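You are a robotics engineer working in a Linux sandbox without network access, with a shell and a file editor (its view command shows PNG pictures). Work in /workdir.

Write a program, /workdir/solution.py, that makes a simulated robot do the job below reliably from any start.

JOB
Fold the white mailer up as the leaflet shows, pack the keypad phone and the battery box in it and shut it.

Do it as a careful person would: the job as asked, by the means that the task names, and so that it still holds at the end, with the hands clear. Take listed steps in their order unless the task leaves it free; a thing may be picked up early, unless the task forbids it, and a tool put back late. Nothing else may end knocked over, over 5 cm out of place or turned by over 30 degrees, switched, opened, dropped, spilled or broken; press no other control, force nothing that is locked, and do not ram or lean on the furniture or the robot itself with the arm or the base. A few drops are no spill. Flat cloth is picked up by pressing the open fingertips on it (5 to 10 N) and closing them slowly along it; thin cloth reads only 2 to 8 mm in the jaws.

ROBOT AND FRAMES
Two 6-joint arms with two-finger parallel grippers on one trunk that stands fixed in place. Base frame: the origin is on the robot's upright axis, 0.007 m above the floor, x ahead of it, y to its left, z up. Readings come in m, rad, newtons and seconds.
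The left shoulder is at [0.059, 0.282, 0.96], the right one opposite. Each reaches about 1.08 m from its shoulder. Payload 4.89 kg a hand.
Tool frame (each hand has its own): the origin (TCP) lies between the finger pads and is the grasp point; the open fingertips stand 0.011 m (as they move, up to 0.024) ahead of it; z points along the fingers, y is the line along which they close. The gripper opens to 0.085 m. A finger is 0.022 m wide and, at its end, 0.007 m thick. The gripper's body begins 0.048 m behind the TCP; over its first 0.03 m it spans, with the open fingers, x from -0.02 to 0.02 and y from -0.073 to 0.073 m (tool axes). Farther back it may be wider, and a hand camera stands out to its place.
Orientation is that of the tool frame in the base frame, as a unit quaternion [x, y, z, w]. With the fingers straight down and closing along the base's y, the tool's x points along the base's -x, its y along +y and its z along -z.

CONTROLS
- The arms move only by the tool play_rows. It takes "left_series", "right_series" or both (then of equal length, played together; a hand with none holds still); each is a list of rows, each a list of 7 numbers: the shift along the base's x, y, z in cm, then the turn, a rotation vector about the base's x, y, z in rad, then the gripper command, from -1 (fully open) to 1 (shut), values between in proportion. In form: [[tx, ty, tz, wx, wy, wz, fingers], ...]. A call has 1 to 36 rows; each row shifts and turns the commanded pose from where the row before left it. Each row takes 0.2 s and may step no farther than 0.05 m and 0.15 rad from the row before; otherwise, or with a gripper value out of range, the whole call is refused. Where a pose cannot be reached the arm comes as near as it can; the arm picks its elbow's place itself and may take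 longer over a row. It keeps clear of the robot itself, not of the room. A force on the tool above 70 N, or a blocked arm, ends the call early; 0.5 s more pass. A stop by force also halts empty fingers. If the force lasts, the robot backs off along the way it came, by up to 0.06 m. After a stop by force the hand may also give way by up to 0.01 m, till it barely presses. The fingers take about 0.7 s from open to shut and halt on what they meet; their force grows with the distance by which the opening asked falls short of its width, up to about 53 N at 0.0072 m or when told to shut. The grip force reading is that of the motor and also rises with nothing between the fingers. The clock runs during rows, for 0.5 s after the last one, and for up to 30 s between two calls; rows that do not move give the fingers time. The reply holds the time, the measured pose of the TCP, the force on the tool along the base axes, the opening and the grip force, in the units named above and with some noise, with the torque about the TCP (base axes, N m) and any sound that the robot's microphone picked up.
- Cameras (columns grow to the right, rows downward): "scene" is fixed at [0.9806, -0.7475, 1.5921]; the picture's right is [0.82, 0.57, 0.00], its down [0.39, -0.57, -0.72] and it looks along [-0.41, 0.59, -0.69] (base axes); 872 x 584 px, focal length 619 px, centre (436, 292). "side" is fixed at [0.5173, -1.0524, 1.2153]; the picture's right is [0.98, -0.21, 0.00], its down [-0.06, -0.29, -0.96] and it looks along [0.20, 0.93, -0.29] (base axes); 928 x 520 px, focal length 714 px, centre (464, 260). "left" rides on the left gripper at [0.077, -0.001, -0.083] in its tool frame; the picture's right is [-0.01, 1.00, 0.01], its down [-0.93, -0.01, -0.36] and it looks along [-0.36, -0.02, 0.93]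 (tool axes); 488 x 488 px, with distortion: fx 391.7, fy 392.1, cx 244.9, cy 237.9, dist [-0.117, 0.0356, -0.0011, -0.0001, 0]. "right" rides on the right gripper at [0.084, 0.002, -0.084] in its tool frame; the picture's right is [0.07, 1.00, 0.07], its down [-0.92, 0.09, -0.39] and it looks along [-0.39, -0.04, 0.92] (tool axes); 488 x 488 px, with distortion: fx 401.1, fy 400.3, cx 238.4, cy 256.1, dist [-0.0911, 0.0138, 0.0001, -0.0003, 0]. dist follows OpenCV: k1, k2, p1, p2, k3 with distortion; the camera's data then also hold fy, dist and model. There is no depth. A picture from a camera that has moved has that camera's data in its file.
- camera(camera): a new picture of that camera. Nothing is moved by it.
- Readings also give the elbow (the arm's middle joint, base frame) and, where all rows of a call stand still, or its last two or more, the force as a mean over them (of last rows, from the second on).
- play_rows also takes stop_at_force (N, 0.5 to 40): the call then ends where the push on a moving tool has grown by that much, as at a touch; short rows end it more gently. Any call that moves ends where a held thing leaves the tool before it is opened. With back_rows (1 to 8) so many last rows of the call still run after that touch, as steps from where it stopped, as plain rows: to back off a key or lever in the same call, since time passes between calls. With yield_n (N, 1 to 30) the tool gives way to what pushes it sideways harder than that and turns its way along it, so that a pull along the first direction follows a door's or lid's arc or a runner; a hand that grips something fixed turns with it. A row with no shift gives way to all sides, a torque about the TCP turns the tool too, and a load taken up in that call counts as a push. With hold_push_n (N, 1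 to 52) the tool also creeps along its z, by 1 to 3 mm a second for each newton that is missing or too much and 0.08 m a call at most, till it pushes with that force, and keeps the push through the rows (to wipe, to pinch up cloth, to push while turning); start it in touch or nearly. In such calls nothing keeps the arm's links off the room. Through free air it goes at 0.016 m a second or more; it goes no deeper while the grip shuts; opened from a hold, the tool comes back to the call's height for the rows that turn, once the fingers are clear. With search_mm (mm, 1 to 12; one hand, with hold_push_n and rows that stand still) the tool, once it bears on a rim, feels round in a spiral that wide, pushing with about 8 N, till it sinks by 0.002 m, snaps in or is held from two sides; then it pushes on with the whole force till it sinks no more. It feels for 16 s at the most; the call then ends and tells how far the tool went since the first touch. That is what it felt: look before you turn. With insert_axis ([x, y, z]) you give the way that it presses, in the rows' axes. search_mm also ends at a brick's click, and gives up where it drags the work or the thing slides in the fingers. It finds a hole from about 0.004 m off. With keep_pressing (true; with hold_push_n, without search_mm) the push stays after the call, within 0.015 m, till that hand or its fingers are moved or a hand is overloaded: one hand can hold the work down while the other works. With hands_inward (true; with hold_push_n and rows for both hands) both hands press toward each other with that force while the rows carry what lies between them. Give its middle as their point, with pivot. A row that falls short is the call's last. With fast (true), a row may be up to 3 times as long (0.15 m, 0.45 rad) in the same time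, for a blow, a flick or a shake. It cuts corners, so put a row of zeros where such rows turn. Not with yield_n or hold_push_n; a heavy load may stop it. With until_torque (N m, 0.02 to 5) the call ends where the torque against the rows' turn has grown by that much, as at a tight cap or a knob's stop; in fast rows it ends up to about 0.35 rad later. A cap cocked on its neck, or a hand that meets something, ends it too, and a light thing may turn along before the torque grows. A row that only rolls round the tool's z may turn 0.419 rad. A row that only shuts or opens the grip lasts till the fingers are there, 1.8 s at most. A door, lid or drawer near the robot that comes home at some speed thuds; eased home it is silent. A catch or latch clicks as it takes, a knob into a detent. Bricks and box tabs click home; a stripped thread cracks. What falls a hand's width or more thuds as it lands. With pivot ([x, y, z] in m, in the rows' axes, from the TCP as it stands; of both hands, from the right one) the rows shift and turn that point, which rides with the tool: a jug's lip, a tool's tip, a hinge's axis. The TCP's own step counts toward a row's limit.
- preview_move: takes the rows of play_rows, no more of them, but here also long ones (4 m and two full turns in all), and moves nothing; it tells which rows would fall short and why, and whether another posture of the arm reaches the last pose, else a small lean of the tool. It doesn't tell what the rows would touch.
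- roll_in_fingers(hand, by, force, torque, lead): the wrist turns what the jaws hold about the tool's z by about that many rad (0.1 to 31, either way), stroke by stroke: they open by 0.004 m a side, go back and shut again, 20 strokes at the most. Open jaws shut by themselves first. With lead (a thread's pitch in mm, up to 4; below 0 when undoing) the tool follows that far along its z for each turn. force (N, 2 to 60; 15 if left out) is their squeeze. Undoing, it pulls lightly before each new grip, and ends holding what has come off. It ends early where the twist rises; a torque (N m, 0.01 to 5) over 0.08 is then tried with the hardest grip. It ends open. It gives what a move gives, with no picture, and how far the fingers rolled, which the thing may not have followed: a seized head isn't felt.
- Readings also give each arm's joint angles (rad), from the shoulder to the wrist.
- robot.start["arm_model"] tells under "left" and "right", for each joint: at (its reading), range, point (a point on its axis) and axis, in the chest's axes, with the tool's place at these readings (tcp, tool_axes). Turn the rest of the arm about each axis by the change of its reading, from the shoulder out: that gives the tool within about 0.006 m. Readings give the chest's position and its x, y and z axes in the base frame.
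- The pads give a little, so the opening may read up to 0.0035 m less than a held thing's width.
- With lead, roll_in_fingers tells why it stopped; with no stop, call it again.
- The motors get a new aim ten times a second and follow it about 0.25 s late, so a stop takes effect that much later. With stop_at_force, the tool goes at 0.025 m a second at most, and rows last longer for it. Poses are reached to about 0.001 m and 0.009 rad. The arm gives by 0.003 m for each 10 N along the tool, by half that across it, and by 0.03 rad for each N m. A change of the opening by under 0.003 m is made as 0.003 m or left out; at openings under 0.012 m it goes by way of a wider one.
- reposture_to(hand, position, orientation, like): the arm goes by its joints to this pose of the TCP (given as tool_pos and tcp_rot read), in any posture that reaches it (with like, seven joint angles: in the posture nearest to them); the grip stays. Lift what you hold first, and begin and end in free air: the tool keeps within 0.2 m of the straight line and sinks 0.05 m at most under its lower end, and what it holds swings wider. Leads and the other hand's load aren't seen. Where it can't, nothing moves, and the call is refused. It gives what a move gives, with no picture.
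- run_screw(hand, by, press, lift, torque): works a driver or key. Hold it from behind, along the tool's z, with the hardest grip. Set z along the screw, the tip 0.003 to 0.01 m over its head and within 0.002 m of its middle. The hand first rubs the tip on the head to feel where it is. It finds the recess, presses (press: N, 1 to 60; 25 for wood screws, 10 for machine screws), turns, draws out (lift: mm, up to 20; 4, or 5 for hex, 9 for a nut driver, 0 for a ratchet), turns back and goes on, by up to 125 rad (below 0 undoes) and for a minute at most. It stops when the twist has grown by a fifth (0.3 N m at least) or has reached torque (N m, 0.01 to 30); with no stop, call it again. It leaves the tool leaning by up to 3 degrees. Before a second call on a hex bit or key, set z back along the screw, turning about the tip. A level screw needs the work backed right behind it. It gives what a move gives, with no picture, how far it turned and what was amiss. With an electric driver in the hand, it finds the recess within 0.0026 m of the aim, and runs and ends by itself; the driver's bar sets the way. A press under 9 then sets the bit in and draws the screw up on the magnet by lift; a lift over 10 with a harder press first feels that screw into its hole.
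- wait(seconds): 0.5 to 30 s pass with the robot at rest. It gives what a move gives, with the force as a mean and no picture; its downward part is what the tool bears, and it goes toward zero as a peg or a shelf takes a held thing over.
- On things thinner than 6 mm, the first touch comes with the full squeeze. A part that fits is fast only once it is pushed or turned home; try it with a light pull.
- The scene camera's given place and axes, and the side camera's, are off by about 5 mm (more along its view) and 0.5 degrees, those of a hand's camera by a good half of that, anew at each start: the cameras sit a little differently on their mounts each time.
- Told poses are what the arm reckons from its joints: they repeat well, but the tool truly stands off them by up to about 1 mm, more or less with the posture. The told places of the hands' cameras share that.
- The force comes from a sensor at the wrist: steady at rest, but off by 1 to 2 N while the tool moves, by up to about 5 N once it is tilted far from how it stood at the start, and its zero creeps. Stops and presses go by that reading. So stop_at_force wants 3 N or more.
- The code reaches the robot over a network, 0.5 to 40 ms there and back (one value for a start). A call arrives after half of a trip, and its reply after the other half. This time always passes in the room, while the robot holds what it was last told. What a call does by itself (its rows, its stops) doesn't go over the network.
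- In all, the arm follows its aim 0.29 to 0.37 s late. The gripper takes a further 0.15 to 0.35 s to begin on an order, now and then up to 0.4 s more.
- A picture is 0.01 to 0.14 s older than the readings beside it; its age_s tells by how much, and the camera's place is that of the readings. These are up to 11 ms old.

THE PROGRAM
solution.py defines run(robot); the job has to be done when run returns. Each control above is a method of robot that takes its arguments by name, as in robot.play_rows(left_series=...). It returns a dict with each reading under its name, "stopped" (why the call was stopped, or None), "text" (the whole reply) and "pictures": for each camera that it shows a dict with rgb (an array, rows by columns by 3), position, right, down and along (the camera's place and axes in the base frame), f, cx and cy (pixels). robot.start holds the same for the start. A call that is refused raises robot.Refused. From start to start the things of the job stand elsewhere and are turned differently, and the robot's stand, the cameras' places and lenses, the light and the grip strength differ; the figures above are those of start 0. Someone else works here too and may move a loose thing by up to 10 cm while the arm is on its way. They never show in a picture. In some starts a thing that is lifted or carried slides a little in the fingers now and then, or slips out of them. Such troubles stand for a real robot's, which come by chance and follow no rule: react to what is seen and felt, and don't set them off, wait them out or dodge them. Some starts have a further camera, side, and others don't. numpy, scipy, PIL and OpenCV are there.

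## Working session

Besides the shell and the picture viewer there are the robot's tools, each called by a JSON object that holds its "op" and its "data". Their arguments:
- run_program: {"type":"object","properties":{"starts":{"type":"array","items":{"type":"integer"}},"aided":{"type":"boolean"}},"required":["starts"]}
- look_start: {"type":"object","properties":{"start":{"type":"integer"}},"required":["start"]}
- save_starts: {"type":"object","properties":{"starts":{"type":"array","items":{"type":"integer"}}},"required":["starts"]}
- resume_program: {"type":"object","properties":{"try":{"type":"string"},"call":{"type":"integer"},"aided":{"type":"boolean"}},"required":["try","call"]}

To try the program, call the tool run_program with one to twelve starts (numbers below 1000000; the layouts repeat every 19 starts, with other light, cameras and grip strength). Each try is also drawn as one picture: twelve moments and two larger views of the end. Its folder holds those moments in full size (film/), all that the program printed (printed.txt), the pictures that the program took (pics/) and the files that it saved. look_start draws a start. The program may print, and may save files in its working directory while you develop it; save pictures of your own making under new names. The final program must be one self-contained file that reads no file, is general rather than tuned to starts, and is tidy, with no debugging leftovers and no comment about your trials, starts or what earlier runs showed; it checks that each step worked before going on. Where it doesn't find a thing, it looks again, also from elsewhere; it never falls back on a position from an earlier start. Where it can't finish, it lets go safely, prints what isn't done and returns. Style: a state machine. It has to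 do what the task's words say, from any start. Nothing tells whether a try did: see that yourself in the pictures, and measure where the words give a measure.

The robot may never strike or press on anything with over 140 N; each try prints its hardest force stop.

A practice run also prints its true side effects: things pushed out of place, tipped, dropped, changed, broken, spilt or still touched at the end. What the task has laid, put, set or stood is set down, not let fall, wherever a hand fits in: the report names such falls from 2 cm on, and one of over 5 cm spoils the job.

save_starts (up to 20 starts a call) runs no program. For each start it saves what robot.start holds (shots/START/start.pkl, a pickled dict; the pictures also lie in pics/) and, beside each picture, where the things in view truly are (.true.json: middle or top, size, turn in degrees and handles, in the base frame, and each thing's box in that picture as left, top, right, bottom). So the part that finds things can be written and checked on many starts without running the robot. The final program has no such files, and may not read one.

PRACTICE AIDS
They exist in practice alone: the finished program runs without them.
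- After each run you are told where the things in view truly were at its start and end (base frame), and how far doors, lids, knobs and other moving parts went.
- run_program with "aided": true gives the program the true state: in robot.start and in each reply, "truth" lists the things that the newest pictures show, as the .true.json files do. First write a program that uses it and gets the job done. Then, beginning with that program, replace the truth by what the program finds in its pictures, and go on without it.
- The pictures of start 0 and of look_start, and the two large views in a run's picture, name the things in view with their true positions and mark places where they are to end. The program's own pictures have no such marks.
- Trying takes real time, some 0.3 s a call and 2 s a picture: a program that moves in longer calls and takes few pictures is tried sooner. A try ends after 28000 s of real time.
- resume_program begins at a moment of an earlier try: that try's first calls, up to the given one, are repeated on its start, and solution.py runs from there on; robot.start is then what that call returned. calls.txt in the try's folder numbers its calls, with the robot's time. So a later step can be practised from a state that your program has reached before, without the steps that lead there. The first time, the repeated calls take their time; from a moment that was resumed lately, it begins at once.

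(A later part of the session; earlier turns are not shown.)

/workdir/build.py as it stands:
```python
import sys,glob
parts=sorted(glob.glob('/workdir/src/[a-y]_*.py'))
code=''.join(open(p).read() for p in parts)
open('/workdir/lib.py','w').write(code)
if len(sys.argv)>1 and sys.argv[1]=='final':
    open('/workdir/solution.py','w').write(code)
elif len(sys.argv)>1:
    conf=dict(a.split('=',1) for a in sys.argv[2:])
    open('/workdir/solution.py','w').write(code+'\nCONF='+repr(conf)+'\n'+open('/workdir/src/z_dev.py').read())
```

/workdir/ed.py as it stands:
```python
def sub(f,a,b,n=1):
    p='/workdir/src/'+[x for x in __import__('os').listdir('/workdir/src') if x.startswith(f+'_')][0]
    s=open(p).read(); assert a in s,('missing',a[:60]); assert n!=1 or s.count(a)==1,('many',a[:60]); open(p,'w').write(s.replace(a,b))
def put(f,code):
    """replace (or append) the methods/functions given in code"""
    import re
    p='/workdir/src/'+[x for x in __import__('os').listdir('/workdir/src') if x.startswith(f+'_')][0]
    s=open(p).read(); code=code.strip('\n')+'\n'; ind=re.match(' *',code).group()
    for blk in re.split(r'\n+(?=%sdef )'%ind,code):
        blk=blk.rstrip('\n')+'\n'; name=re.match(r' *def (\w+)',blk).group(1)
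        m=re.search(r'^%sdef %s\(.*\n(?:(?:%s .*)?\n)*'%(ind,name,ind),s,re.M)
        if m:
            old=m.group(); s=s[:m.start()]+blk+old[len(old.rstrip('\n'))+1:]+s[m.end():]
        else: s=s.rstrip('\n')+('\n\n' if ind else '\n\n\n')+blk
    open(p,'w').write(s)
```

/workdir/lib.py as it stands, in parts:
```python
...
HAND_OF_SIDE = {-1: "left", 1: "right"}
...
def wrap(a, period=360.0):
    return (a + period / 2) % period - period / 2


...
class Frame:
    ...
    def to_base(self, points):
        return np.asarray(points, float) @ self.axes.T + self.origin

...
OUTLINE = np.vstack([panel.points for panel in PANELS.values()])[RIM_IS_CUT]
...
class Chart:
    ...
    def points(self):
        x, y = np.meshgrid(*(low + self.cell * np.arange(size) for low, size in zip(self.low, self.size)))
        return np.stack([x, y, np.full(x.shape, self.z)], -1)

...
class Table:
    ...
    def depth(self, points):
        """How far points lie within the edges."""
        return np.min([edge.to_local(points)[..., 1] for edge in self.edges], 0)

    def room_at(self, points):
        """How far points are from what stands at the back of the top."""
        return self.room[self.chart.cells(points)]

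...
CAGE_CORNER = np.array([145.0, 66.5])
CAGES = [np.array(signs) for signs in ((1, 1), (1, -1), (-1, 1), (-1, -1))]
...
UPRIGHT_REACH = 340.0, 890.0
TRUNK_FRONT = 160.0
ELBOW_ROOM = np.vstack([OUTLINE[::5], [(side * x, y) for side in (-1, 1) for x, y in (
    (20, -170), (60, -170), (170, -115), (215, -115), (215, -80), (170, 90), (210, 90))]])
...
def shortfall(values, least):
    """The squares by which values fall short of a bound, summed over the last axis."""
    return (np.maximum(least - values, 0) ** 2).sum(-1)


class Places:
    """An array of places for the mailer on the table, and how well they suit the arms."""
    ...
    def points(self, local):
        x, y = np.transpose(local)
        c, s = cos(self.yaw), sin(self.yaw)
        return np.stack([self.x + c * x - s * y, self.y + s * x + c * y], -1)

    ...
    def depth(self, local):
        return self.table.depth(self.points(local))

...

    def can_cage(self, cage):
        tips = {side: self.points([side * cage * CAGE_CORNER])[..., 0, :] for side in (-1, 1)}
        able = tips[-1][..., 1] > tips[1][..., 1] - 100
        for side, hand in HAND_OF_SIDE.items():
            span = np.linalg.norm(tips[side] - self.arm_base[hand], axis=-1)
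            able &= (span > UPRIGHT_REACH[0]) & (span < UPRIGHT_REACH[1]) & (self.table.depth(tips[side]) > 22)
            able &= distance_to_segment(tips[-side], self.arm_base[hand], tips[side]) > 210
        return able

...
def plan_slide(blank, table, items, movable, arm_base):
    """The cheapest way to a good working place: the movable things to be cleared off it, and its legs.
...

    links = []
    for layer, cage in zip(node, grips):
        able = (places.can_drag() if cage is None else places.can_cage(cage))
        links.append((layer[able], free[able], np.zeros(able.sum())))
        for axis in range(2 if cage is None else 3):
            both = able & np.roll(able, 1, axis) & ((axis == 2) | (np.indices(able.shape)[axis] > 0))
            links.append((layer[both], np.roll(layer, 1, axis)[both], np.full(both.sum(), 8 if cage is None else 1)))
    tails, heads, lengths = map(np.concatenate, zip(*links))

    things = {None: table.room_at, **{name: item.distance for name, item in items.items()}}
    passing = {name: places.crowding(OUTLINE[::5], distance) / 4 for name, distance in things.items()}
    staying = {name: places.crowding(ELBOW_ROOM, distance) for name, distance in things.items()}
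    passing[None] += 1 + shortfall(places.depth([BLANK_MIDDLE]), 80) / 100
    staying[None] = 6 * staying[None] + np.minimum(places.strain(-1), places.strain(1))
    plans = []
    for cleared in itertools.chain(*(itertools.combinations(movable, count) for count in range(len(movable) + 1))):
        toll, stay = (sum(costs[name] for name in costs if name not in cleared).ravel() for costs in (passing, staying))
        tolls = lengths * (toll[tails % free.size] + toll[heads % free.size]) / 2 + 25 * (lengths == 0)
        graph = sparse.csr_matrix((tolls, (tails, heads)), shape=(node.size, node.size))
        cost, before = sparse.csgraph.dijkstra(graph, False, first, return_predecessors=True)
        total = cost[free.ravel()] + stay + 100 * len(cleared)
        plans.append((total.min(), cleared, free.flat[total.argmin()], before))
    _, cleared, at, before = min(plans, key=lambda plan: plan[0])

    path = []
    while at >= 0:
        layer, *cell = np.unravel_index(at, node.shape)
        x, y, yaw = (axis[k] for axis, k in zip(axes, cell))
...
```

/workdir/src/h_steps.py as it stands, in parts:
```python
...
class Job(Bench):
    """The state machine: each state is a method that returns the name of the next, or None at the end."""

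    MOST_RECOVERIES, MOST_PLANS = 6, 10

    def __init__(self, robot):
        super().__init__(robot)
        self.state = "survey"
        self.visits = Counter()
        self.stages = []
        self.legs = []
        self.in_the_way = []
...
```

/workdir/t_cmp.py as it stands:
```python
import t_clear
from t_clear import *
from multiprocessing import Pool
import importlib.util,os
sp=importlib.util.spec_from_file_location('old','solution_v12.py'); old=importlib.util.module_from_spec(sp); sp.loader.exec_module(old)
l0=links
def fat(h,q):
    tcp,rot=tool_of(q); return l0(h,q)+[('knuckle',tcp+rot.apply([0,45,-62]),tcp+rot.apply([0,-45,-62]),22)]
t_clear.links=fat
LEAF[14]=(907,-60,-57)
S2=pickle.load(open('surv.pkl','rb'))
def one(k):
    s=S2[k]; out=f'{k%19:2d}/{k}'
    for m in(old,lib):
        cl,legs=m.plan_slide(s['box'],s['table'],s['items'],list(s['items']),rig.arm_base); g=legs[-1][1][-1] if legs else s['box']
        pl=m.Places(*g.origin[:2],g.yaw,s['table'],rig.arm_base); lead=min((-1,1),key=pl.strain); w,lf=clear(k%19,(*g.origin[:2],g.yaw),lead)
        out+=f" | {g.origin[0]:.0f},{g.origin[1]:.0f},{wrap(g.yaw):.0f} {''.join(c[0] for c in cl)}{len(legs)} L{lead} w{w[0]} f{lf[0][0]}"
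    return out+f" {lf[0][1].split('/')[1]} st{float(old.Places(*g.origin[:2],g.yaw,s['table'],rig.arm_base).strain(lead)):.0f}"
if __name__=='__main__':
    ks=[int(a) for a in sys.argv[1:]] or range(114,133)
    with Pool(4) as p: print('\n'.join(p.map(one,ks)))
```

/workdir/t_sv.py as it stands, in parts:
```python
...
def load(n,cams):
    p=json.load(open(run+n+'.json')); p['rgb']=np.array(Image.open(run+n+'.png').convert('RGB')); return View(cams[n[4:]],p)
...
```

{"op": "run_program", "data": {"starts": [136,3,22,41,117], "aided": true}}

```text
start 136: the program ran to its end; ended at 268 s after 142 calls; force stops 0; side effects: none; picture: runs/088_start136/film.png
truly, at the start (base frame, m): white mailer middle [0.553, -0.416, 0.745], turned 114.0 degrees; keypad phone middle [0.547, -0.746, 0.752], turned -49.0 degrees; white mailer inside top [0.55, -0.418, 0.747], turned 114.0 degrees; battery box middle [0.386, -0.04, 0.753], turned -178.0 degrees; white mailer left lid wing middle [0.443, -0.577, 0.745], turned to 0.0 degrees (shut 90.0, open 0.0); white mailer tuck flap middle [0.33, -0.514, 0.745], turned to -0.0 degrees (shut 90.0, open 0.0); white mailer right inner wall middle [0.478, -0.244, 0.745], turned to 0.0 degrees (shut 90.0, open 0.0); case lid middle [0.522, -1.007, 0.762], turned -83.0 degrees; white mailer right front ear middle [0.583, -0.279, 0.745], turned to -0.0 degrees (shut 90.0, open 0.0); white mailer right wall top middle [0.491, -0.273, 0.745], turned to 0.0 degrees (shut 90.0, open 0.0); white mailer left back ear middle [0.523, -0.553, 0.745], turned to 0.0 degrees (shut 90.0, open 0.0); white mailer right outer wall middle [0.504, -0.303, 0.745], turned to -0.0 degrees (shut 90.0, open 0.0); white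 mailer lid middle [0.402, -0.482, 0.745], turned to -0.0 degrees (shut 90.0, open 0.0); light switch rocker middle [0.945, -0.063, 1.196], turned to 7.0 degrees (shut -7.0, open 7.0); white mailer right back ear middle [0.432, -0.345, 0.745], turned to 0.0 degrees (shut 90.0, open 0.0); white mailer left inner wall middle [0.629, -0.588, 0.745], turned to 0.0 degrees (shut 90.0, open 0.0)
truly, at the end (base frame, m): white mailer middle [0.495, -0.09, 0.745], turned -68.0 degrees; keypad phone middle [0.547, -0.746, 0.752], turned -49.0 degrees; white mailer inside top [0.498, -0.088, 0.747], turned -68.0 degrees; battery box middle [0.436, -0.707, 0.753], turned 147.0 degrees; white mailer back wall middle [0.572, -0.058, 0.745], turned to 0.0 degrees (shut 90.0, open 0.0); white mailer front wall middle [0.418, -0.122, 0.745], turned to 0.0 degrees (shut 90.0, open 0.0); white mailer left outer wall middle [0.448, 0.024, 0.745], turned to 0.0 degrees (shut 90.0, open 0.0); white mailer right outer wall middle [0.542, -0.204, 0.745], turned to 0.0 degrees (shut 90.0, open 0.0); white mailer left back ear middle [0.527, 0.046, 0.745], turned to 0.2 degrees (shut 90.0, open 0.0); white mailer right back ear middle [0.614, -0.164, 0.745], turned to 0.0 degrees (shut 90.0, open 0.0); white mailer left front ear middle [0.375, -0.016, 0.745], turned to 0.1 degrees (shut 90.0, open 0.0); white mailer lid middle [0.648, -0.027, 0.745], turned to 0.0 degrees (shut 90.0, open 0.0); white mailer right front ear middle [0.462, -0.226, 0.745], turned to 0.0 degrees (shut 90.0, open 0.0); white mailer left wall top middle [0.435, 0.054, 0.745], turned to 0.0 degrees (shut 90.0, open 0.0); white mailer right wall top middle [0.554, -0.234, 0.745], turned to 0.0 degrees (shut 90.0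, open 0.0); white mailer left lid wing middle [0.608, 0.069, 0.745], turned to 0.1 degrees (shut 90.0, open 0.0)
truly, parts that move: white mailer left lid wing turns from 90 (shut) to 0 (open) degrees: 0 at the start, 0 to 0.1 on the way, 0.1 at the end; white mailer tuck flap turns from 90 (shut) to 0 (open) degrees: -0 at the start, -0 to -0 on the way, 0 at the end; white mailer right inner wall turns from 90 (shut) to 0 (open) degrees: 0 at the start, 0 to 0 on the way, 0 at the end; white mailer right front ear turns from 90 (shut) to 0 (open) degrees: -0 at the start, -0 to -0 on the way, 0 at the end; white mailer right wall top turns from 90 (shut) to 0 (open) degrees: 0 at the start, 0 to 0 on the way, 0 at the end; white mailer left back ear turns from 90 (shut) to 0 (open) degrees: 0 at the start, 0 to 0.4 on the way, 0.2 at the end; white mailer right outer wall turns from 90 (shut) to 0 (open) degrees: -0 at the start, -0 to -0 on the way, 0 at the end; white mailer lid turns from 90 (shut) to 0 (open) degrees: -0 at the start, -0 to -0 on the way, 0 at the end

start 3: the program ran to its end; ended at 274 s after 155 calls; force stops 0; side effects: none; picture: runs/088_start3/film.png
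truly, at the start (base frame, m): white mailer middle [0.553, -0.416, 0.745], turned 114.0 degrees; keypad phone middle [0.547, -0.746, 0.752], turned -49.0 degrees; white mailer inside top [0.55, -0.418, 0.747], turned 114.0 degrees; battery box middle [0.386, -0.04, 0.753], turned -178.0 degrees; white mailer right inner wall middle [0.478, -0.244, 0.745], turned to 0.0 degrees (shut 90.0, open 0.0); white mailer right front ear middle [0.583, -0.279, 0.745], turned to -0.0 degrees (shut 90.0, open 0.0); white mailer right wall top middle [0.491, -0.273, 0.745], turned to 0.0 degrees (shut 90.0, open 0.0); light switch rocker middle [0.945, -0.063, 1.196], turned to 7.0 degrees (shut -7.0, open 7.0); white mailer right outer wall middle [0.504, -0.303, 0.745], turned to -0.0 degrees (shut 90.0, open 0.0)
truly, at the end (base frame, m): white mailer middle [0.508, -0.065, 0.745], turned -68.0 degrees; keypad phone middle [0.547, -0.746, 0.752], turned -49.0 degrees; white mailer inside top [0.512, -0.063, 0.747], turned -68.0 degrees; battery box middle [0.436, -0.707, 0.753], turned 147.0 degrees; white mailer back wall middle [0.586, -0.033, 0.745], turned to 0.0 degrees (shut 90.0, open 0.0); white mailer front wall middle [0.431, -0.096, 0.745], turned to -0.0 degrees (shut 90.0, open 0.0); white mailer left outer wall middle [0.462, 0.049, 0.745], turned to 0.0 degrees (shut 90.0, open 0.0); white mailer right outer wall middle [0.555, -0.178, 0.745], turned to 0.0 degrees (shut 90.0, open 0.0); white mailer left back ear middle [0.541, 0.072, 0.745], turned to 0.2 degrees (shut 90.0, open 0.0); white mailer right back ear middle [0.627, -0.139, 0.745], turned to 0.8 degrees (shut 90.0, open 0.0); white mailer left front ear middle [0.389, 0.01, 0.745], turned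 to 0.1 degrees (shut 90.0, open 0.0); white mailer right front ear middle [0.475, -0.201, 0.745], turned to 0.0 degrees (shut 90.0, open 0.0); white mailer lid middle [0.661, -0.002, 0.745], turned to 0.0 degrees (shut 90.0, open 0.0); white mailer left wall top middle [0.449, 0.08, 0.745], turned to 0.0 degrees (shut 90.0, open 0.0); white mailer right wall top middle [0.567, -0.209, 0.745], turned to 0.0 degrees (shut 90.0, open 0.0); white mailer left lid wing middle [0.623, 0.094, 0.745], turned to 0.2 degrees (shut 90.0, open 0.0)
truly, parts that move: white mailer right inner wall turns from 90 (shut) to 0 (open) degrees: 0 at the start, 0 to 0 on the way, 0 at the end; white mailer right front ear turns from 90 (shut) to 0 (open) degrees: -0 at the start, -0 to 0.1 on the way, 0 at the end; white mailer right wall top turns from 90 (shut) to 0 (open) degrees: 0 at the start, 0 to 0 on the way, 0 at the end; light switch rocker turns from -7 (shut) to 7 (open) degrees: 7 at the start, 7 to 7 on the way, 7 at the end; white mailer right outer wall turns from 90 (shut) to 0 (open) degrees: -0 at the start, -0 to -0 on the way, 0 at the end; white mailer right lid wing turns from 90 (shut) to 0 (open) degrees: 0 at the start, 0 to 0.1 on the way, 0.1 at the end; white mailer lid turns from 90 (shut) to 0 (open) degrees: -0 at the start, -0 to -0 on the way, 0 at the end; white mailer tuck flap turns from 90 (shut) to 0 (open) degrees: -0 at the start, -0 to -0 on the way, 0 at the end

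start 22: the program ran to its end; ended at 288 s after 156 calls; force stops 0; side effects: none; picture: runs/088_start22/film.png
truly, at the start (base frame, m): white mailer middle [0.553, -0.416, 0.745], turned 114.0 degrees; keypad phone middle [0.547, -0.746, 0.752], turned -49.0 degrees; white mailer inside top [0.55, -0.418, 0.747], turned 114.0 degrees; battery box middle [0.386, -0.04, 0.753], turned -178.0 degrees; white mailer right inner wall middle [0.478, -0.244, 0.745], turned to 0.0 degrees (shut 90.0, open 0.0); white mailer lid middle [0.402, -0.482, 0.745], turned to -0.0 degrees (shut 90.0, open 0.0); white mailer back wall middle [0.477, -0.45, 0.745], turned to -0.0 degrees (shut 90.0, open 0.0); white mailer right wall top middle [0.491, -0.273, 0.745], turned to 0.0 degrees (shut 90.0, open 0.0); white mailer tuck flap middle [0.33, -0.514, 0.745], turned to -0.0 degrees (shut 90.0, open 0.0); white mailer left lid wing middle [0.443, -0.577, 0.745], turned to 0.0 degrees (shut 90.0, open 0.0); white mailer right lid wing middle [0.36, -0.388, 0.745], turned to 0.0 degrees (shut 90.0, open 0.0); white mailer left back ear middle [0.523, -0.553, 0.745], turned to 0.0 degrees (shut 90.0, open 0.0); white mailer right back ear middle [0.432, -0.345, 0.745], turned to 0.0 degrees (shut 90.0, open 0.0); white mailer right outer wall middle [0.504, -0.303, 0.745], turned to -0.0 degrees (shut 90.0, open 0.0); white mailer right front ear middle [0.583, -0.279, 0.745], turned to -0.0 degrees (shut 90.0, open 0.0); white mailer left outer wall middle [0.602, -0.529, 0.745], turned to -0.0 degrees (shut 90.0, open 0.0)
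truly, at the end (base frame, m): white mailer middle [0.52, -0.071, 0.745], turned -63.0 degrees; keypad phone middle [0.547, -0.746, 0.752], turned -49.0 degrees; white mailer inside top [0.524, -0.069, 0.747], turned -63.0 degrees; battery box middle [0.439, -0.688, 0.753], turned 112.0 degrees; white mailer back wall middle [0.595, -0.033, 0.745], turned to -0.0 degrees (shut 90.0, open 0.0); white mailer front wall middle [0.446, -0.109, 0.745], turned to -0.0 degrees (shut 90.0, open 0.0); white mailer left outer wall middle [0.465, 0.039, 0.745], turned to 0.0 degrees (shut 90.0, open 0.0); white mailer left back ear middle [0.543, 0.067, 0.745], turned to 0.4 degrees (shut 90.0, open 0.0); white mailer right outer wall middle [0.576, -0.181, 0.745], turned to 0.0 degrees (shut 90.0, open 0.0); white mailer right back ear middle [0.645, -0.136, 0.745], turned to 0.0 degrees (shut 90.0, open 0.0); white mailer left front ear middle [0.396, -0.007, 0.745], turned to 0.1 degrees (shut 90.0, open 0.0); white mailer lid middle [0.668, 0.003, 0.745], turned to 0.0 degrees (shut 90.0, open 0.0); white mailer left wall top middle [0.45, 0.068, 0.745], turned to 0.0 degrees (shut 90.0, open 0.0); white mailer right front ear middle [0.498, -0.21, 0.745], turned to 0.0 degrees (shut 90.0, open 0.0); white mailer right wall top middle [0.591, -0.21, 0.745], turned to 0.0 degrees (shut 90.0, open 0.0); white mailer left lid wing middle [0.622, 0.096, 0.745], turned to 0.1 degrees (shut 90.0, open 0.0)
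truly, parts that move: white mailer right inner wall turns from 90 (shut) to 0 (open) degrees: 0 at the start, 0 to 0 on the way, 0 at the end; white mailer lid turns from 90 (shut) to 0 (open) degrees: -0 at the start, -0 to -0 on the way, 0 at the end; white mailer back wall turns from 90 (shut) to 0 (open) degrees: -0 at the start, -0 to -0 on the way, -0 at the end; white mailer right wall top turns from 90 (shut) to 0 (open) degrees: 0 at the start, 0 to 0 on the way, 0 at the end; white mailer tuck flap turns from 90 (shut) to 0 (open) degrees: -0 at the start, -0 to -0 on the way, 0 at the end; white mailer left lid wing turns from 90 (shut) to 0 (open) degrees: 0 at the start, 0 to 0.1 on the way, 0.1 at the end; white mailer right lid wing turns from 90 (shut) to 0 (open) degrees: 0 at the start, 0 to 0.1 on the way, 0.1 at the end; white mailer left back ear turns from 90 (shut) to 0 (open) degrees: 0 at the start, 0 to 0.4 on the way, 0.4 at the end

start 41: the program ran to its end; ended at 370 s after 175 calls; force stops 2, the hardest at 108 N; side effects: none; picture: runs/088_start41/film.png
truly, at the start (base frame, m): white mailer middle [0.553, -0.416, 0.745], turned 114.0 degrees; keypad phone middle [0.547, -0.746, 0.752], turned -49.0 degrees; white mailer inside top [0.55, -0.418, 0.747], turned 114.0 degrees; battery box middle [0.386, -0.04, 0.753], turned -178.0 degrees; white mailer right inner wall middle [0.478, -0.244, 0.745], turned to 0.0 degrees (shut 90.0, open 0.0); white mailer right front ear middle [0.583, -0.279, 0.745], turned to -0.0 degrees (shut 90.0, open 0.0); white mailer right wall top middle [0.491, -0.273, 0.745], turned to 0.0 degrees (shut 90.0, open 0.0); white mailer left lid wing middle [0.443, -0.577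, 0.745], turned to 0.0 degrees (shut 90.0, open 0.0); white mailer right outer wall middle [0.504, -0.303, 0.745], turned to -0.0 degrees (shut 90.0, open 0.0); light switch rocker middle [0.945, -0.063, 1.196], turned to 7.0 degrees (shut -7.0, open 7.0); white mailer tuck flap middle [0.33, -0.514, 0.745], turned to -0.0 degrees (shut 90.0, open 0.0); case lid middle [0.522, -1.007, 0.762], turned -83.0 degrees
truly, at the end (base frame, m): white mailer middle [0.505, -0.072, 0.745], turned -78.0 degrees; keypad phone middle [0.547, -0.746, 0.752], turned -49.0 degrees; white mailer inside top [0.509, -0.071, 0.747], turned -78.0 degrees; battery box middle [0.436, -0.707, 0.753], turned 147.0 degrees; white mailer back wall middle [0.587, -0.054, 0.745], turned to -0.0 degrees (shut 90.0, open 0.0); white mailer front wall middle [0.424, -0.089, 0.745], turned to -0.0 degrees (shut 90.0, open 0.0); white mailer right outer wall middle [0.531, -0.192, 0.745], turned to 0.0 degrees (shut 90.0, open 0.0); white mailer left outer wall middle [0.48, 0.049, 0.745], turned to 0.0 degrees (shut 90.0, open 0.0); white mailer right back ear middle [0.609, -0.166, 0.745], turned to 0.1 degrees (shut 90.0, open 0.0); white mailer left back ear middle [0.562, 0.057, 0.745], turned to 0.3 degrees (shut 90.0, open 0.0); white mailer right front ear middle [0.449, -0.2, 0.745], turned to 0.0 degrees (shut 90.0, open 0.0); white mailer lid middle [0.667, -0.037, 0.745], turned to 0.0 degrees (shut 90.0, open 0.0); white mailer left front ear middle [0.401, 0.022, 0.745], turned to 0.3 degrees (shut 90.0, open 0.0); white mailer right wall top middle [0.538, -0.224, 0.745], turned to 0.0 degrees (shut 90.0, open 0.0); white mailer left wall top middle [0.473, 0.081, 0.745], turned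 to 0.0 degrees (shut 90.0, open 0.0); white mailer right lid wing middle [0.689, -0.138, 0.745], turned to 0.1 degrees (shut 90.0, open 0.0)
truly, parts that move: white mailer right inner wall turns from 90 (shut) to 0 (open) degrees: 0 at the start, 0 to 0 on the way, 0 at the end; white mailer right front ear turns from 90 (shut) to 0 (open) degrees: -0 at the start, -0 to -0 on the way, 0 at the end; white mailer right wall top turns from 90 (shut) to 0 (open) degrees: 0 at the start, 0 to 0 on the way, 0 at the end; white mailer left lid wing turns from 90 (shut) to 0 (open) degrees: 0 at the start, 0 to 0.2 on the way, 0.2 at the end; white mailer right outer wall turns from 90 (shut) to 0 (open) degrees: -0 at the start, -0 to -0 on the way, 0 at the end; light switch rocker turns from -7 (shut) to 7 (open) degrees: 7 at the start, 7 to 7 on the way, 7 at the end; white mailer tuck flap turns from 90 (shut) to 0 (open) degrees: -0 at the start, -0 to -0 on the way, 0 at the end; white mailer right lid wing turns from 90 (shut) to 0 (open) degrees: 0 at the start, 0 to 0.1 on the way, 0.1 at the end

start 117: the program ran to its end; ended at 334 s after 203 calls; force stops 0; side effects: none; picture: runs/088_start117/film.png
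truly, at the start (base frame, m): white mailer middle [0.553, -0.416, 0.745], turned 114.0 degrees; keypad phone middle [0.547, -0.746, 0.752], turned -49.0 degrees; white mailer inside top [0.55, -0.418, 0.747], turned 114.0 degrees; battery box middle [0.386, -0.04, 0.753], turned -178.0 degrees; white mailer right inner wall middle [0.478, -0.244, 0.745], turned to 0.0 degrees (shut 90.0, open 0.0); white mailer right wall top middle [0.491, -0.273, 0.745], turned to 0.0 degrees (shut 90.0, open 0.0); white mailer left back ear middle [0.523, -0.553, 0.745], turned to 0.0 degrees (shut 90.0, open 0.0); white mailer back wall middle [0.477, -0.45, 0.745], turned to -0.0 degrees (shut 90.0, open 0.0); white mailer left lid wing middle [0.443, -0.577, 0.745], turned to 0.0 degrees (shut 90.0, open 0.0); white mailer lid middle [0.402, -0.482, 0.745], turned to -0.0 degrees (shut 90.0, open 0.0); white mailer right outer wall middle [0.504, -0.303, 0.745], turned to -0.0 degrees (shut 90.0, open 0.0); white mailer left outer wall middle [0.602, -0.529, 0.745], turned to -0.0 degrees (shut 90.0, open 0.0); white mailer right front ear middle [0.583, -0.279, 0.745], turned to -0.0 degrees (shut 90.0, open 0.0); white mailer left wall top middle [0.616, -0.559, 0.745], turned to 0.0 degrees (shut 90.0, open 0.0); white mailer left inner wall middle [0.629, -0.588, 0.745], turned to 0.0 degrees (shut 90.0, open 0.0); white mailer tuck flap middle [0.33, -0.514, 0.745], turned to -0.0 degrees (shut 90.0, open 0.0)
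truly, at the end (base frame, m): white mailer middle [0.448, -0.177, 0.745], turned -99.0 degrees; keypad phone middle [0.547, -0.746, 0.752], turned -49.0 degrees; white mailer inside top [0.452, -0.178, 0.747], turned -99.0 degrees; battery box middle [0.437, -0.708, 0.753], turned 147.0 degrees; white mailer left front ear middle [0.386, -0.052, 0.745], turned to 0.2 degrees (shut 90.0, open 0.0); white mailer right back ear middle [0.51, -0.303, 0.745], turned to 0.0 degrees (shut 90.0, open 0.0); white mailer right wall top middle [0.423, -0.331, 0.745], turned to 0.0 degrees (shut 90.0, open 0.0); white mailer left wall top middle [0.474, -0.024, 0.745], turned to 0.0 degrees (shut 90.0, open 0.0); white mailer right outer wall middle [0.428, -0.299, 0.745], turned to -0.0 degrees (shut 90.0, open 0.0); white mailer left outer wall middle [0.468, -0.056, 0.745], turned to 0.2 degrees (shut 90.0, open 0.0); white mailer right inner wall middle [0.417, -0.363, 0.745], turned to 0.0 degrees (shut 90.0, open 0.0); white mailer left inner wall middle [0.479, 0.008, 0.745], turned to 0.0 degrees (shut 90.0, open 0.0); white mailer right lid wing middle [0.595, -0.307, 0.745], turned to 0.0 degrees (shut 90.0, open 0.0); white mailer back wall middle [0.531, -0.191, 0.745], turned to -0.0 degrees (shut 90.0, open 0.0); white mailer front wall middle [0.366, -0.164, 0.745], turned to -0.0 degrees (shut 90.0, open 0.0); white mailer right front ear middle [0.348, -0.276, 0.745], turned to 0.1 degrees (shut 90.0, open 0.0)
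truly, parts that move: white mailer right inner wall turns from 90 (shut) to 0 (open) degrees: 0 at the start, 0 to 0 on the way, 0 at the end; white mailer right wall top turns from 90 (shut) to 0 (open) degrees: 0 at the start, 0 to 0 on the way, 0 at the end; white mailer left back ear turns from 90 (shut) to 0 (open) degrees: 0 at the start, 0 to 0.4 on the way, 0.2 at the end; white mailer back wall turns from 90 (shut) to 0 (open) degrees: -0 at the start, -0 to -0 on the way, -0 at the end; white mailer left lid wing turns from 90 (shut) to 0 (open) degrees: 0 at the start, 0 to 0.1 on the way, 0.1 at the end; white mailer lid turns from 90 (shut) to 0 (open) degrees: -0 at the start, -0 to -0 on the way, 0 at the end; white mailer right outer wall turns from 90 (shut) to 0 (open) degrees: -0 at the start, -0 to 0.1 on the way, -0 at the end; white mailer left outer wall turns from 90 (shut) to 0 (open) degrees: -0 at the start, -0 to 0.2 on the way, 0.2 at the end
```

```bash
cd /workdir && for d in $(ls -d runs/*|tail -5); do echo "## $d"; grep -v "feel_top\|rest \|look_at\|,7[3-6]) \|,1[2-5]) \|grip_gently\|^  items\|^== plan\|,11[7-9]) \|,12[0-2]) \|obs sup\|pick\|carry\|set_down\|^==\|bear_down\|let_go" $d/log.txt | grep -v "slide_blank L(-\?14[5-7],-\?6[6-8],-\?[0-9]) e.*R(-\?14[5-7],-\?6[6-8]," | cut -c1-170; done
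```

```text
## runs/088_start117
begin 12:49:11
> plan [ 552.2 -416.1  742.7] 114 ('battery box',) ['c26', 'c24', 'd5'] [512. -56.] -66
> off batte 1 true 2 tilt 0 lean 0
> plan [ 552.2 -416.1  742.7] 114 () ['c26', 'c24', 'd5'] [512. -56.] -66
#78 t158 slide_blank L(395,-139,1) e(1,0,0) F(0,0,0) R(82,-69,1) e(0,0,0) F(1,0,1) box(238,-104,2 12/0) touch
> plan [ 550.4 -156.4  742.7] 126 () ['c11', 'c23', 'd6'] [510. -56.] -69
#93 t183 slide_blank L(177,123,1) e(0,-1,0) F(0,0,0) R(-106,-26,1) e(1,0,0) F(0,1,0) box(35,49,2 52/0)
> plan [ 489.1 -156.1  742.7] 178 () ['c23', 'd6'] [509. -56.] -70
#108 t207 slide_blank L(-109,-117,1) e(0,0,0) F(0,0,0) R(109,119,1) e(0,0,0) F(0,0,2) box(0,1,2 23/0) touch
> plan [ 487.9 -155.4  742.7] -160 () ['c20', 'd6'] [508. -55.] -70
#123 t225 slide_blank L(-133,-90,1) e(0,0,1) F(-1,-1,0) R(134,90,1) e(1,1,0) F(0,0,0) box(0,1,2 10/0) lfe=1 touch
> plan [ 486.9 -155.6  742.7] -150 () ['c18', 'd5'] [507. -56.] -68
#138 t243 slide_blank L(-131,-92,1) e(0,0,0) F(0,0,0) R(132,91,4) e(0,0,2) F(-1,0,4) box(5,0,2 9/0) lfe=0 touch
> plan [ 481.2 -157.9  742.7] -141 () ['c17', 'd6'] [521. -58.] -66
#153 t262 slide_blank L(-112,-108,1) e(0,0,0) F(0,0,0) R(143,84,4) e(0,0,2) F(-1,-1,1) box(21,-11,2 11/0) touch
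> plan [ 456.8 -161.8  742.7] -130 () ['c13', 'd5'] [497. -82.] -70
#168 t280 slide_blank L(-138,-82,1) e(0,0,0) F(0,-1,0) R(138,82,4) e(0,0,1) F(-1,1,3) box(4,1,2 5/0) touch
> plan [ 452.3 -166.4  742.7] -125 () ['c15', 'd5'] [512. -66.] -65
#183 t308 slide_blank L(-75,-178,1) e(0,0,0) F(0,0,0) R(-46,142,4) e(0,0,0) F(0,-1,0) box(10,2,2 16/0)
> plan [ 447.6 -176.7  742.7] -109 () ['c12', 'd4'] [508. -77.] -64
#198 t332 slide_blank L(-132,-90,1) e(0,0,1) F(-1,0,0) R(134,91,1) e(1,1,0) F(-1,0,1) box(1,1,2 10/0) touch
> plan [ 446.6 -177.3  742.7] -99 () ['c9', 'd6'] [507. -57.] -69
real 652 13:00:04
## runs/088_start136
begin 12:49:34
> plan [ 554.1 -414.6  742.5] 114 ('battery box',) ['c26', 'c23', 'd6'] [514. -55.] -66
> off batte 1 true 3 tilt 0 lean 0
> plan [ 554.1 -414.6  742.5] 114 () ['c26', 'c23', 'd6'] [514. -55.] -66
#78 t158 slide_blank L(393,-145,1) e(0,0,0) F(1,0,0) R(83,-62,1) e(0,0,0) F(0,0,1) box(238,-104,3 9/0) touch
> plan [ 554.2 -152.7  742.5] 123 () ['c12', 'c23', 'd5'] [514. -73.] -64
#93 t184 slide_blank L(163,143,1) e(0,0,1) F(0,0,0) R(-98,-43,2) e(0,0,0) F(0,1,0) box(33,51,3 60/0)
> plan [ 494.9 -150.9  742.5] -177 () ['c23', 'd5'] [515. -71.] -65
#108 t206 slide_blank L(-140,-77,1) e(0,0,0) F(0,-1,0) R(141,77,1) e(0,0,0) F(0,0,1) box(1,0,3 4/0) touch
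> plan [ 495.1 -149.2  742.5] -173 () ['c22', 'd6'] [515. -49.] -68
#123 t240 slide_blank L(117,-166,1) e(0,0,0) F(0,0,0) R(-88,81,1) e(0,0,0) F(0,0,0) box(15,-42,3 105/0)
> plan [ 475.2 -107.4  742.5] -68 () ['d3'] [495. -87.] -68
> LEAF(860,-317 -83) 129
#130 t254 drag R(0,60,22) e(0,0,1) F(0,0,1)
#135 t263 drag R(-13,91,4) e(0,-1,4) F(2,-4,10) box(-9,25,3 -0/0)
> plan [495.  -88.4 742.5] -68 () [] [495. -88.] -68
real 494 12:57:48
## runs/088_start22
begin 12:49:11
> plan [ 551.3 -417.2  745.4] 114 ('battery box',) ['c26', 'c23', 'd6'] [511. -57.] -66
> off batte 1 true 2 tilt 0 lean 0
> plan [ 551.3 -417.2  745.4] 114 () ['c26', 'c23', 'd6'] [511. -57.] -66
#78 t147 slide_blank L(387,-166,-2) e(1,0,0) F(2,-1,0) R(91,-41,-2) e(0,0,0) F(-4,0,0) box(239,-102,-0 2/0) touch
> plan [ 547.4 -157.9  745.4] 116 () ['c12', 'c25', 'd4'] [507. -78.] -64
#93 t172 slide_blank L(157,146,-2) e(0,0,0) F(1,0,0) R(-105,-38,-2) e(0,1,0) F(-1,-1,0) box(26,53,-0 59/0)
> plan [ 485.2 -158.5  745.4] 175 () ['c23', 'd6'] [525. -58.] -65
#108 t194 slide_blank L(-136,-86,-2) e(0,0,0) F(1,-1,0) R(136,87,-2) e(0,0,0) F(0,1,2) box(-1,1,-0 8/0) touch
> plan [ 483.6 -159.1  745.4] -176 () ['d2', 'c23', 'd4'] [504. -79.] -64
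#115 t209 drag R(0,59,21) e(0,-1,0) F(0,1,0)
#120 t218 drag R(-1,36,1) e(0,1,4) F(1,3,9) box(-5,-18,-0 -1/0)
> plan [ 485.9 -142.4  745.4] -177 () ['c24', 'd5'] [526. -62.] -64
#137 t259 slide_blank L(120,-128,-2) e(0,0,1) F(0,-1,0) R(-116,90,-1) e(0,0,0) F(-1,1,0) box(2,-18,-0 113/0) touch
> plan [ 480.6 -124.8  745.4] -64 () ['d6'] [521. -65.] -64
> LEAF(860,-317 -83) 143
#144 t272 drag R(0,60,21) e(0,0,0) F(1,0,0)
#149 t283 drag R(-44,136,1) e(1,-1,3) F(3,-3,8) box(-31,59,-0 1/0)
> plan [519.4 -73.1 745.4] -63 () [] [519. -73.] -63
real 568 12:58:39
## runs/088_start3
begin 12:49:11
> plan [ 553.1 -413.8  742.6] 114 ('battery box',) ['c26', 'c23', 'd7'] [533. -54.] -66
> off batte 1 true 2 tilt 0 lean 0
> plan [ 553.1 -413.8  742.6] 114 () ['c26', 'c23', 'd7'] [533. -54.] -66
#76 t146 slide_blank L(396,-135,1) e(0,0,0) F(1,0,0) R(81,-73,1) e(-1,0,1) F(-1,1,1) box(238,-104,2 13/0) lbe=1 touch
> plan [ 553.  -150.6  742.6] 127 () ['c11', 'c24', 'd5'] [513. -51.] -68
#91 t170 slide_blank L(178,123,1) e(0,0,0) F(-1,-1,0) R(-105,-27,2) e(1,0,0) F(0,0,0) box(37,48,2 52/0)
> plan [ 493.2 -147.4  742.6] 179 () ['c24', 'd6'] [533. -47.] -68
#106 t192 slide_blank L(-125,-100,1) e(0,0,0) F(-1,0,0) R(126,101,1) e(1,0,0) F(1,1,2) box(0,1,2 14/0) touch
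> plan [ 493.2 -145.2  742.6] -167 () ['c26', 'd2'] [493. -85.] -69
#121 t228 slide_blank L(99,-164,1) e(0,-1,0) F(0,1,0) R(-106,83,2) e(0,0,0) F(0,0,0) box(-3,-40,2 105/0) rbe=1 touch
> plan [ 485.5 -101.8  742.6] -62 () ['c4', 'd6'] [506. -62.] -69
#136 t246 slide_blank L(-146,-74,1) e(0,1,0) F(1,0,0) R(161,19,2) e(0,0,0) F(0,0,0) box(7,-27,2 -7/0)
> plan [ 465.5 -118.6  742.6] -69 () ['d6'] [506. -59.] -69
> LEAF(860,-317 -83) 142
#143 t259 drag R(0,60,21) e(0,0,0) F(0,-1,0)
#148 t269 drag R(-52,133,4) e(1,0,4) F(2,-4,11) box(-35,59,2 1/0)
> plan [506.5 -62.7 742.6] -68 () [] [506. -63.] -68
real 553 12:58:25
## runs/088_start41
begin 12:49:13
> plan [ 552.1 -413.3  742.6] 114 ('battery box',) ['c26', 'c23', 'd6'] [512. -53.] -66
> off batte 1 true 1 tilt 0 lean 0
> plan [ 552.1 -413.3  742.6] 114 () ['c26', 'c23', 'd6'] [512. -53.] -66
#76 t160 slide_blank L(381,60,1) e(0,0,0) F(1,-1,0) R(145,-159,1) e(0,0,0) F(0,0,0) box(262,-49,2 67/0)
> plan [ 489.8 -150.5  742.6] -179 () ['c24', 'd6'] [530. -50.] -66
#90 t179 slide_blank L(-149,-75,1) e(0,0,0) F(-1,0,0) R(150,74,1) e(0,0,0) F(1,0,5) box(-1,3,2 -1/0) stopped in row 4 (right hand): the force on the tool passed its limit
slide_blank: a hand did not get through: stopped in row 4 (right hand): the force on the tool passed its limit at 70 N (the readings are from after the stop); the command
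#91 t181 withdraw L(-149,-75,71) e(0,0,0) F(1,0,0)
#92 t184 withdraw R(150,74,71) e(0,0,0) F(0,0,0)
> plan [ 489.6 -151.4  742.9] -178 () ['c24', 'd4'] [510. -71.] -66
#124 t273 slide_blank L(-134,-90,0) e(0,-1,0) F(-1,0,1) R(133,89,1) e(0,0,0) F(0,0,0) box(-1,1,2 9/0) touch
> plan [ 488.6 -149.2  742.9] -169 () ['c23', 'd4'] [509. -69.] -64
#140 t310 slide_blank L(96,-162,0) e(1,1,1) F(1,-1,1) R(-110,84,1) e(0,0,0) F(-1,1,0) box(-7,-39,2 105/0)
> plan [ 486.  -107.7  742.9] -64 () ['c6', 'd7'] [506. -68.] -79
#154 t327 slide_blank L(-147,-69,0) e(-1,-1,0) F(-2,-3,2) R(147,68,1) e(1,1,0) F(3,3,1) box(0,0,2 -0/0)
#155 t332 slide_blank L(-159,-72,0) e(0,0,0) F(-1,-1,1) R(158,-17,1) e(0,0,0) F(2,2,3) box(0,-45,2 -14/0)
> plan [ 444.4 -125.4  742.9] -78 () ['d7'] [504. -65.] -78
#163 t352 drag R(0,60,22) e(0,0,1) F(0,0,0)
> plan [503.4 -69.5 742.9] -78 () [] [503. -69.] -78
real 661 13:00:13
```

```bash
cd /workdir && cp src_v14/h_steps.py src/h_steps.py && cat > /tmp/e.py <<'E'
import sys; sys.path.insert(0,'/workdir')
from ed import *
sub('e','''    def can_cage(self, cage):
        tips = {side: self.points([side * cage * CAGE_CORNER])[..., 0, :] for side in (-1, 1)}
        able = tips[-1][..., 1] > tips[1][..., 1] - 100
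        for side, hand in HAND_OF_SIDE.items():
            span = np.linalg.norm(tips[side] - self.arm_base[hand], axis=-1)
            able &= (span > UPRIGHT_REACH[0]) & (span < UPRIGHT_REACH[1]) & (self.table.depth(tips[side]) > 22)
''','''    def cage_spans(self, cage):
        return np.concatenate([self.span(side, [side * cage * CAGE_CORNER]) for side in (-1, 1)], -1)

    def can_cage(self, cage):
        tips = {side: self.points([side * cage * CAGE_CORNER])[..., 0, :] for side in (-1, 1)}
        spans = self.cage_spans(cage)
        able = (spans.min(-1) > UPRIGHT_REACH[0]) & (spans.max(-1) < UPRIGHT_REACH[1])
        able &= tips[-1][..., 1] > tips[1][..., 1] - 100
        for side, hand in HAND_OF_SIDE.items():
            able &= self.table.depth(tips[side]) > 22
''')
sub('e','''    tails, heads, lengths = map(np.concatenate, zip(*links))
''','''    links += [(heads, tails, lengths) for tails, heads, lengths in links]
    tails, heads, lengths = map(np.concatenate, zip(*links))

    # A fingertip that brushes the table judders where it is pushed away from a shoulder close by.
    spans = np.resize([places.cage_spans(cage) for cage in CAGES], (node.size, 2))
    handling = 25 * (lengths == 0) + 0.6 * (lengths == 1) * shortfall(1.037 * spans[tails], spans[heads])
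''')
sub('e','''/ 2 + 25 * (lengths == 0)
''','''/ 2 + handling
''')
sub('e','dijkstra(graph, False, first','dijkstra(graph, True, first')
E
python3 /tmp/e.py && python3 build.py && cat t_mc2.py; nproc; python3 - <<'E'
import pickle
s=pickle.load(open('/workdir/shots/3/start.pkl','rb')); print(s['arm_model']['right']['point'],s['chest position'])
E
```

```text
from t_cmp import *
LEAF[3]=(860,-317,-83)
def one(a):
    k,seed=a; rng=np.random.default_rng(seed+k); s=S2[k]; items=dict(s['items']); b=s['box']
    box=Frame(*(b.origin+np.r_[rng.normal(0,2,2),0]),b.yaw+rng.normal(0,.5))
    for n in range(10):
        cl,legs=plan_slide(box,s['table'],items,list(items),rig.arm_base)
        if cl: items.pop(cl[0]); continue
        if not legs: break
        g=legs[0][1][-1]; sd=8 if legs[0][0] is None else 2
        box=Frame(*(g.origin+np.r_[rng.normal(0,sd,2),0]),g.yaw+rng.normal(0,sd/2))
    pl=Places(*box.origin[:2],box.yaw,s['table'],rig.arm_base); lead=min((-1,1),key=pl.strain); w,lf=clear(k%19,(*box.origin[:2],box.yaw),lead)
    return k%19,*box.origin[:2],wrap(box.yaw),lead,w[0],lf[0][0],n
if __name__=='__main__':
    with Pool(3) as p: r=np.array(p.map(one,[(k,s) for k in S2 for s in range(14 if k%19==3 else 3)]))
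    for i in range(19):
        q=r[r[:,0]==i]; print(i,' '.join(f'{n}{a:.0f}..{b:.0f}' for n,a,b in zip(('x','y','yaw','L','wall','leaf','n'),q[:,1:].min(0),q[:,1:].max(0))))
2
[[0.06, -0.42, 0.0], [0.1972, -0.4346, 0.0], [0.1972, -0.4346, 0.0], [0.0801, -0.2969, 0.4063], [0.0391, -0.6832, 0.3539], [0.1654, -0.6966, 0.3539], [0.1548, -0.796, 0.2539]] [-0.0001, -0.0002, 0.96]
```

```bash
cd /workdir && cat > /tmp/e.py <<'E'
import sys; sys.path.insert(0,'/workdir')
from ed import *
sub('e','''    spans = np.resize([places.cage_spans(cage) for cage in CAGES], (node.size, 2))
    handling = 25 * (lengths == 0) + 0.6 * (lengths == 1) * shortfall(1.037 * spans[tails], spans[heads])
''','''    cramp = np.resize([shortfall(places.cage_spans(cage)[..., None], JUDDER_SPAN) for cage in CAGES], (node.size, 2))
    handling = 25 * (lengths == 0) + (lengths == 1) * np.maximum(cramp[tails] - cramp[heads], 0).sum(1) / 200
''')
sub('e','''TRUNK_FRONT = 160.0
''','''JUDDER_SPAN = 540.0
TRUNK_FRONT = 160.0
''')
E
python3 /tmp/e.py && python3 build.py && cat > t_j.py <<'E'
from t_cmp import *
import lib,time
def one(a):
    k,J=a; lib.JUDDER_SPAN=J; s=S2[k]; items=dict(s['items']); box=s['box']; t0=time.process_time()
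    cl,legs=plan_slide(box,s['table'],items,list(items),rig.arm_base); t0=time.process_time()-t0
    worst=999; gap=999
    for c,fr in legs:
        gap=min([gap]+[s['table'].room_at(f.to_base(np.c_[OUTLINE,0*OUTLINE[:,0]])).min() for f in fr[2:]])
        if c is None: continue
        sp=Places(*np.transpose([(*f.origin[:2],f.yaw) for f in fr]),s['table'],rig.arm_base).cage_spans(c)
        o=np.diff(sp,axis=0)>6
        if o.any(): worst=min(worst,sp[:-1][o].min())
    g=legs[-1][1][-1] if legs else box
    return f"{len(cl)} {' '.join(('d' if c is None else 'c')+str(len(fr))+('' if c is None else '(%+d)'%sum(wrap(b.yaw-a.yaw) for a,b in zip(fr,fr[1:]))) for c,fr in legs):34s} {g.origin[0]:.0f},{g.origin[1]:.0f},{wrap(g.yaw):.0f} r{worst:.0f} gap{gap:.0f}"
if __name__=='__main__':
    ks=sorted(S2,key=lambda k:k%19); seen=set(); ks=[k for k in ks if k%19==3 or not(k%19 in seen or seen.add(k%19))]
    with Pool(2) as p: r=p.map(one,[(k,J) for k in ks for J in (0,540)])
    for i,k in enumerate(ks): print(f'{k%19:2d}',f'{r[2*i]:64s}','|',r[2*i+1] if r[2*i]!=r[2*i+1] else 'same')
E
python3 t_j.py
```

```text
 0 1 c10(+45)                           617,85,-96 r655 gap45       | same
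 1 0 d4 c20(-82)                        637,-108,-83 r668 gap23     | same
 2 0 c10(+7)                            635,31,-97 r688 gap28       | same
 3 1 c26(+67) c24(+112) d5              512,-56,-66 r350 gap21      | 1 c9(+0) c24(-112) c12(-67) d9       512,-56,-66 r555 gap24
 4 0 c6(-37) c8(-45)                    638,139,-100 r480 gap30     | 0 c10(-45) c8(-37)                   638,139,-100 r485 gap23
 5 1 d5 c20(+37) c19(+104) d7           592,-142,-85 r403 gap27     | 1 d5 c25(-82) c10(-52) c15(-82) d7   592,-142,-85 r631 gap25
 6 0 c5(+7)                             531,-4,-102 r629 gap30      | same
 7 1 d4 c9(-22) c16(-82)                634,7,-91 r576 gap25        | same
 8 1 c19(-67) c24(-97)                  562,-18,-100 r482 gap19     | same
 9 0 c6(-22)                            615,42,-95 r490 gap30       | 0 c6(-22)                            615,42,-95 r490 gap34
10 0 c19(+82) d2 c15(+75)               628,128,-101 r504 gap76     | 0 c19(+82) d2 c15(+75)               628,128,-101 r667 gap76
11 0 c10(-52) c8(-22)                   661,64,-92 r597 gap28       | same
12 1 c28(-75)                           621,-22,-85 r575 gap23      | same
13 0 c11(-22)                           619,-170,-75 r555 gap23     | same
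14 1 c30(-82)                           539,-32,-101 r453 gap24     | same
15 0 c20(+75) c15(+67)                  598,-21,-98 r485 gap23      | 0 c16(+52) c19(+90)                  598,-21,-98 r543 gap22
16 0 c9(-22)                            628,199,-102 r497 gap32     | same
17 0 c28(-105) c13(-67)                 619,-167,-77 r498 gap17     | 0 c27(-97) c14(-75)                  619,-167,-77 r640 gap19
18 0 c13(-45) c6(-30)                   618,76,-98 r510 gap26       | 0 c26(-75)                           618,116,-98 r541 gap16
```

```bash
cd /workdir && sed -i 's/JUDDER_SPAN = 540.0/JUDDER_SPAN = 480.0/; s|0).sum(1) / 200|0).sum(1) / 80|' src/e_plan.py && sed -i 's/MOST_RECOVERIES, MOST_PLANS = 6, 10/MOST_RECOVERIES, MOST_PLANS = 6, 12/' src/h_steps.py && python3 build.py && sed -i 's/(0,540)/(0,480)/' t_j.py && python3 t_j.py | grep -v same; timeout 500 python3 t_mc2.py
```

```text
 3 1 c26(+67) c24(+112) d5              512,-56,-66 r350 gap21      | 1 c22(-60) c11(-52) c12(-67) d9      512,-56,-66 r555 gap24
 4 0 c6(-37) c8(-45)                    638,139,-100 r480 gap30     | 0 c6(-30) c8(-52)                    638,139,-100 r485 gap30
 5 1 d5 c20(+37) c19(+104) d7           592,-142,-85 r403 gap27     | 1 d5 c25(+45) c32(+97) d7            592,-142,-85 r463 gap19
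10 0 c19(+82) d2 c15(+75)               628,128,-101 r504 gap76     | 0 c19(+82) d2 c15(+75)               628,128,-101 r667 gap76
14 1 c30(-82)                           539,-32,-101 r453 gap24     | 1 c36(-82)                           539,-32,-101 r470 gap22
17 0 c28(-105) c13(-67)                 619,-167,-77 r498 gap17     | 0 c27(-97) c14(-75)                  619,-167,-77 r498 gap17
0 x612..620 y81..93 yaw-97..-94 L1..1 wall121..135 leaf92..106 n2..2
1 x603..635 y-104..-48 yaw-88..-83 L1..1 wall96..124 leaf76..106 n2..4
2 x630..638 y28..36 yaw-99..-95 L1..1 wall133..148 leaf59..72 n1..1
3 x481..538 y-102..-55 yaw-77..-62 L-1..-1 wall84..175 leaf32..95 n5..9
4 x612..637 y143..161 yaw-102..-100 L1..1 wall92..97 leaf50..53 n2..2
5 x584..606 y-189..-129 yaw-86..-72 L-1..-1 wall142..219 leaf88..100 n4..9
6 x528..549 y-8..9 yaw-103..-72 L-1..-1 wall152..224 leaf62..114 n1..1
7 x609..630 y12..35 yaw-93..-90 L1..1 wall142..153 leaf136..149 n4..6
8 x540..605 y-101..2 yaw-106..-86 L1..1 wall95..139 leaf41..59 n3..4
9 x608..616 y43..61 yaw-96..-87 L1..1 wall120..141 leaf57..72 n1..1
10 x627..637 y122..139 yaw-104..-100 L1..1 wall100..112 leaf60..72 n3..6
11 x641..664 y54..66 yaw-100..-94 L1..1 wall109..132 leaf45..61 n2..2
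12 x616..626 y-29..-1 yaw-91..-83 L1..1 wall112..156 leaf105..136 n2..2
13 x603..620 y-192..-168 yaw-76..-73 L1..1 wall132..156 leaf91..109 n1..1
14 x518..539 y-35..-12 yaw-107..-100 L1..1 wall70..83 leaf53..61 n2..3
15 x594..600 y-26..-1 yaw-99..-88 L1..1 wall137..160 leaf72..92 n2..2
16 x625..646 y179..202 yaw-104..-99 L1..1 wall107..117 leaf45..54 n1..2
17 x611..624 y-167..-157 yaw-77..-72 L1..1 wall139..156 leaf99..111 n2..3
18 x614..622 y54..116 yaw-100..-93 L1..1 wall99..136 leaf57..82 n1..2
```

```bash
cd /workdir && cp -r src src_v15 && python3 build.py dev
```

```text
(no output)
```

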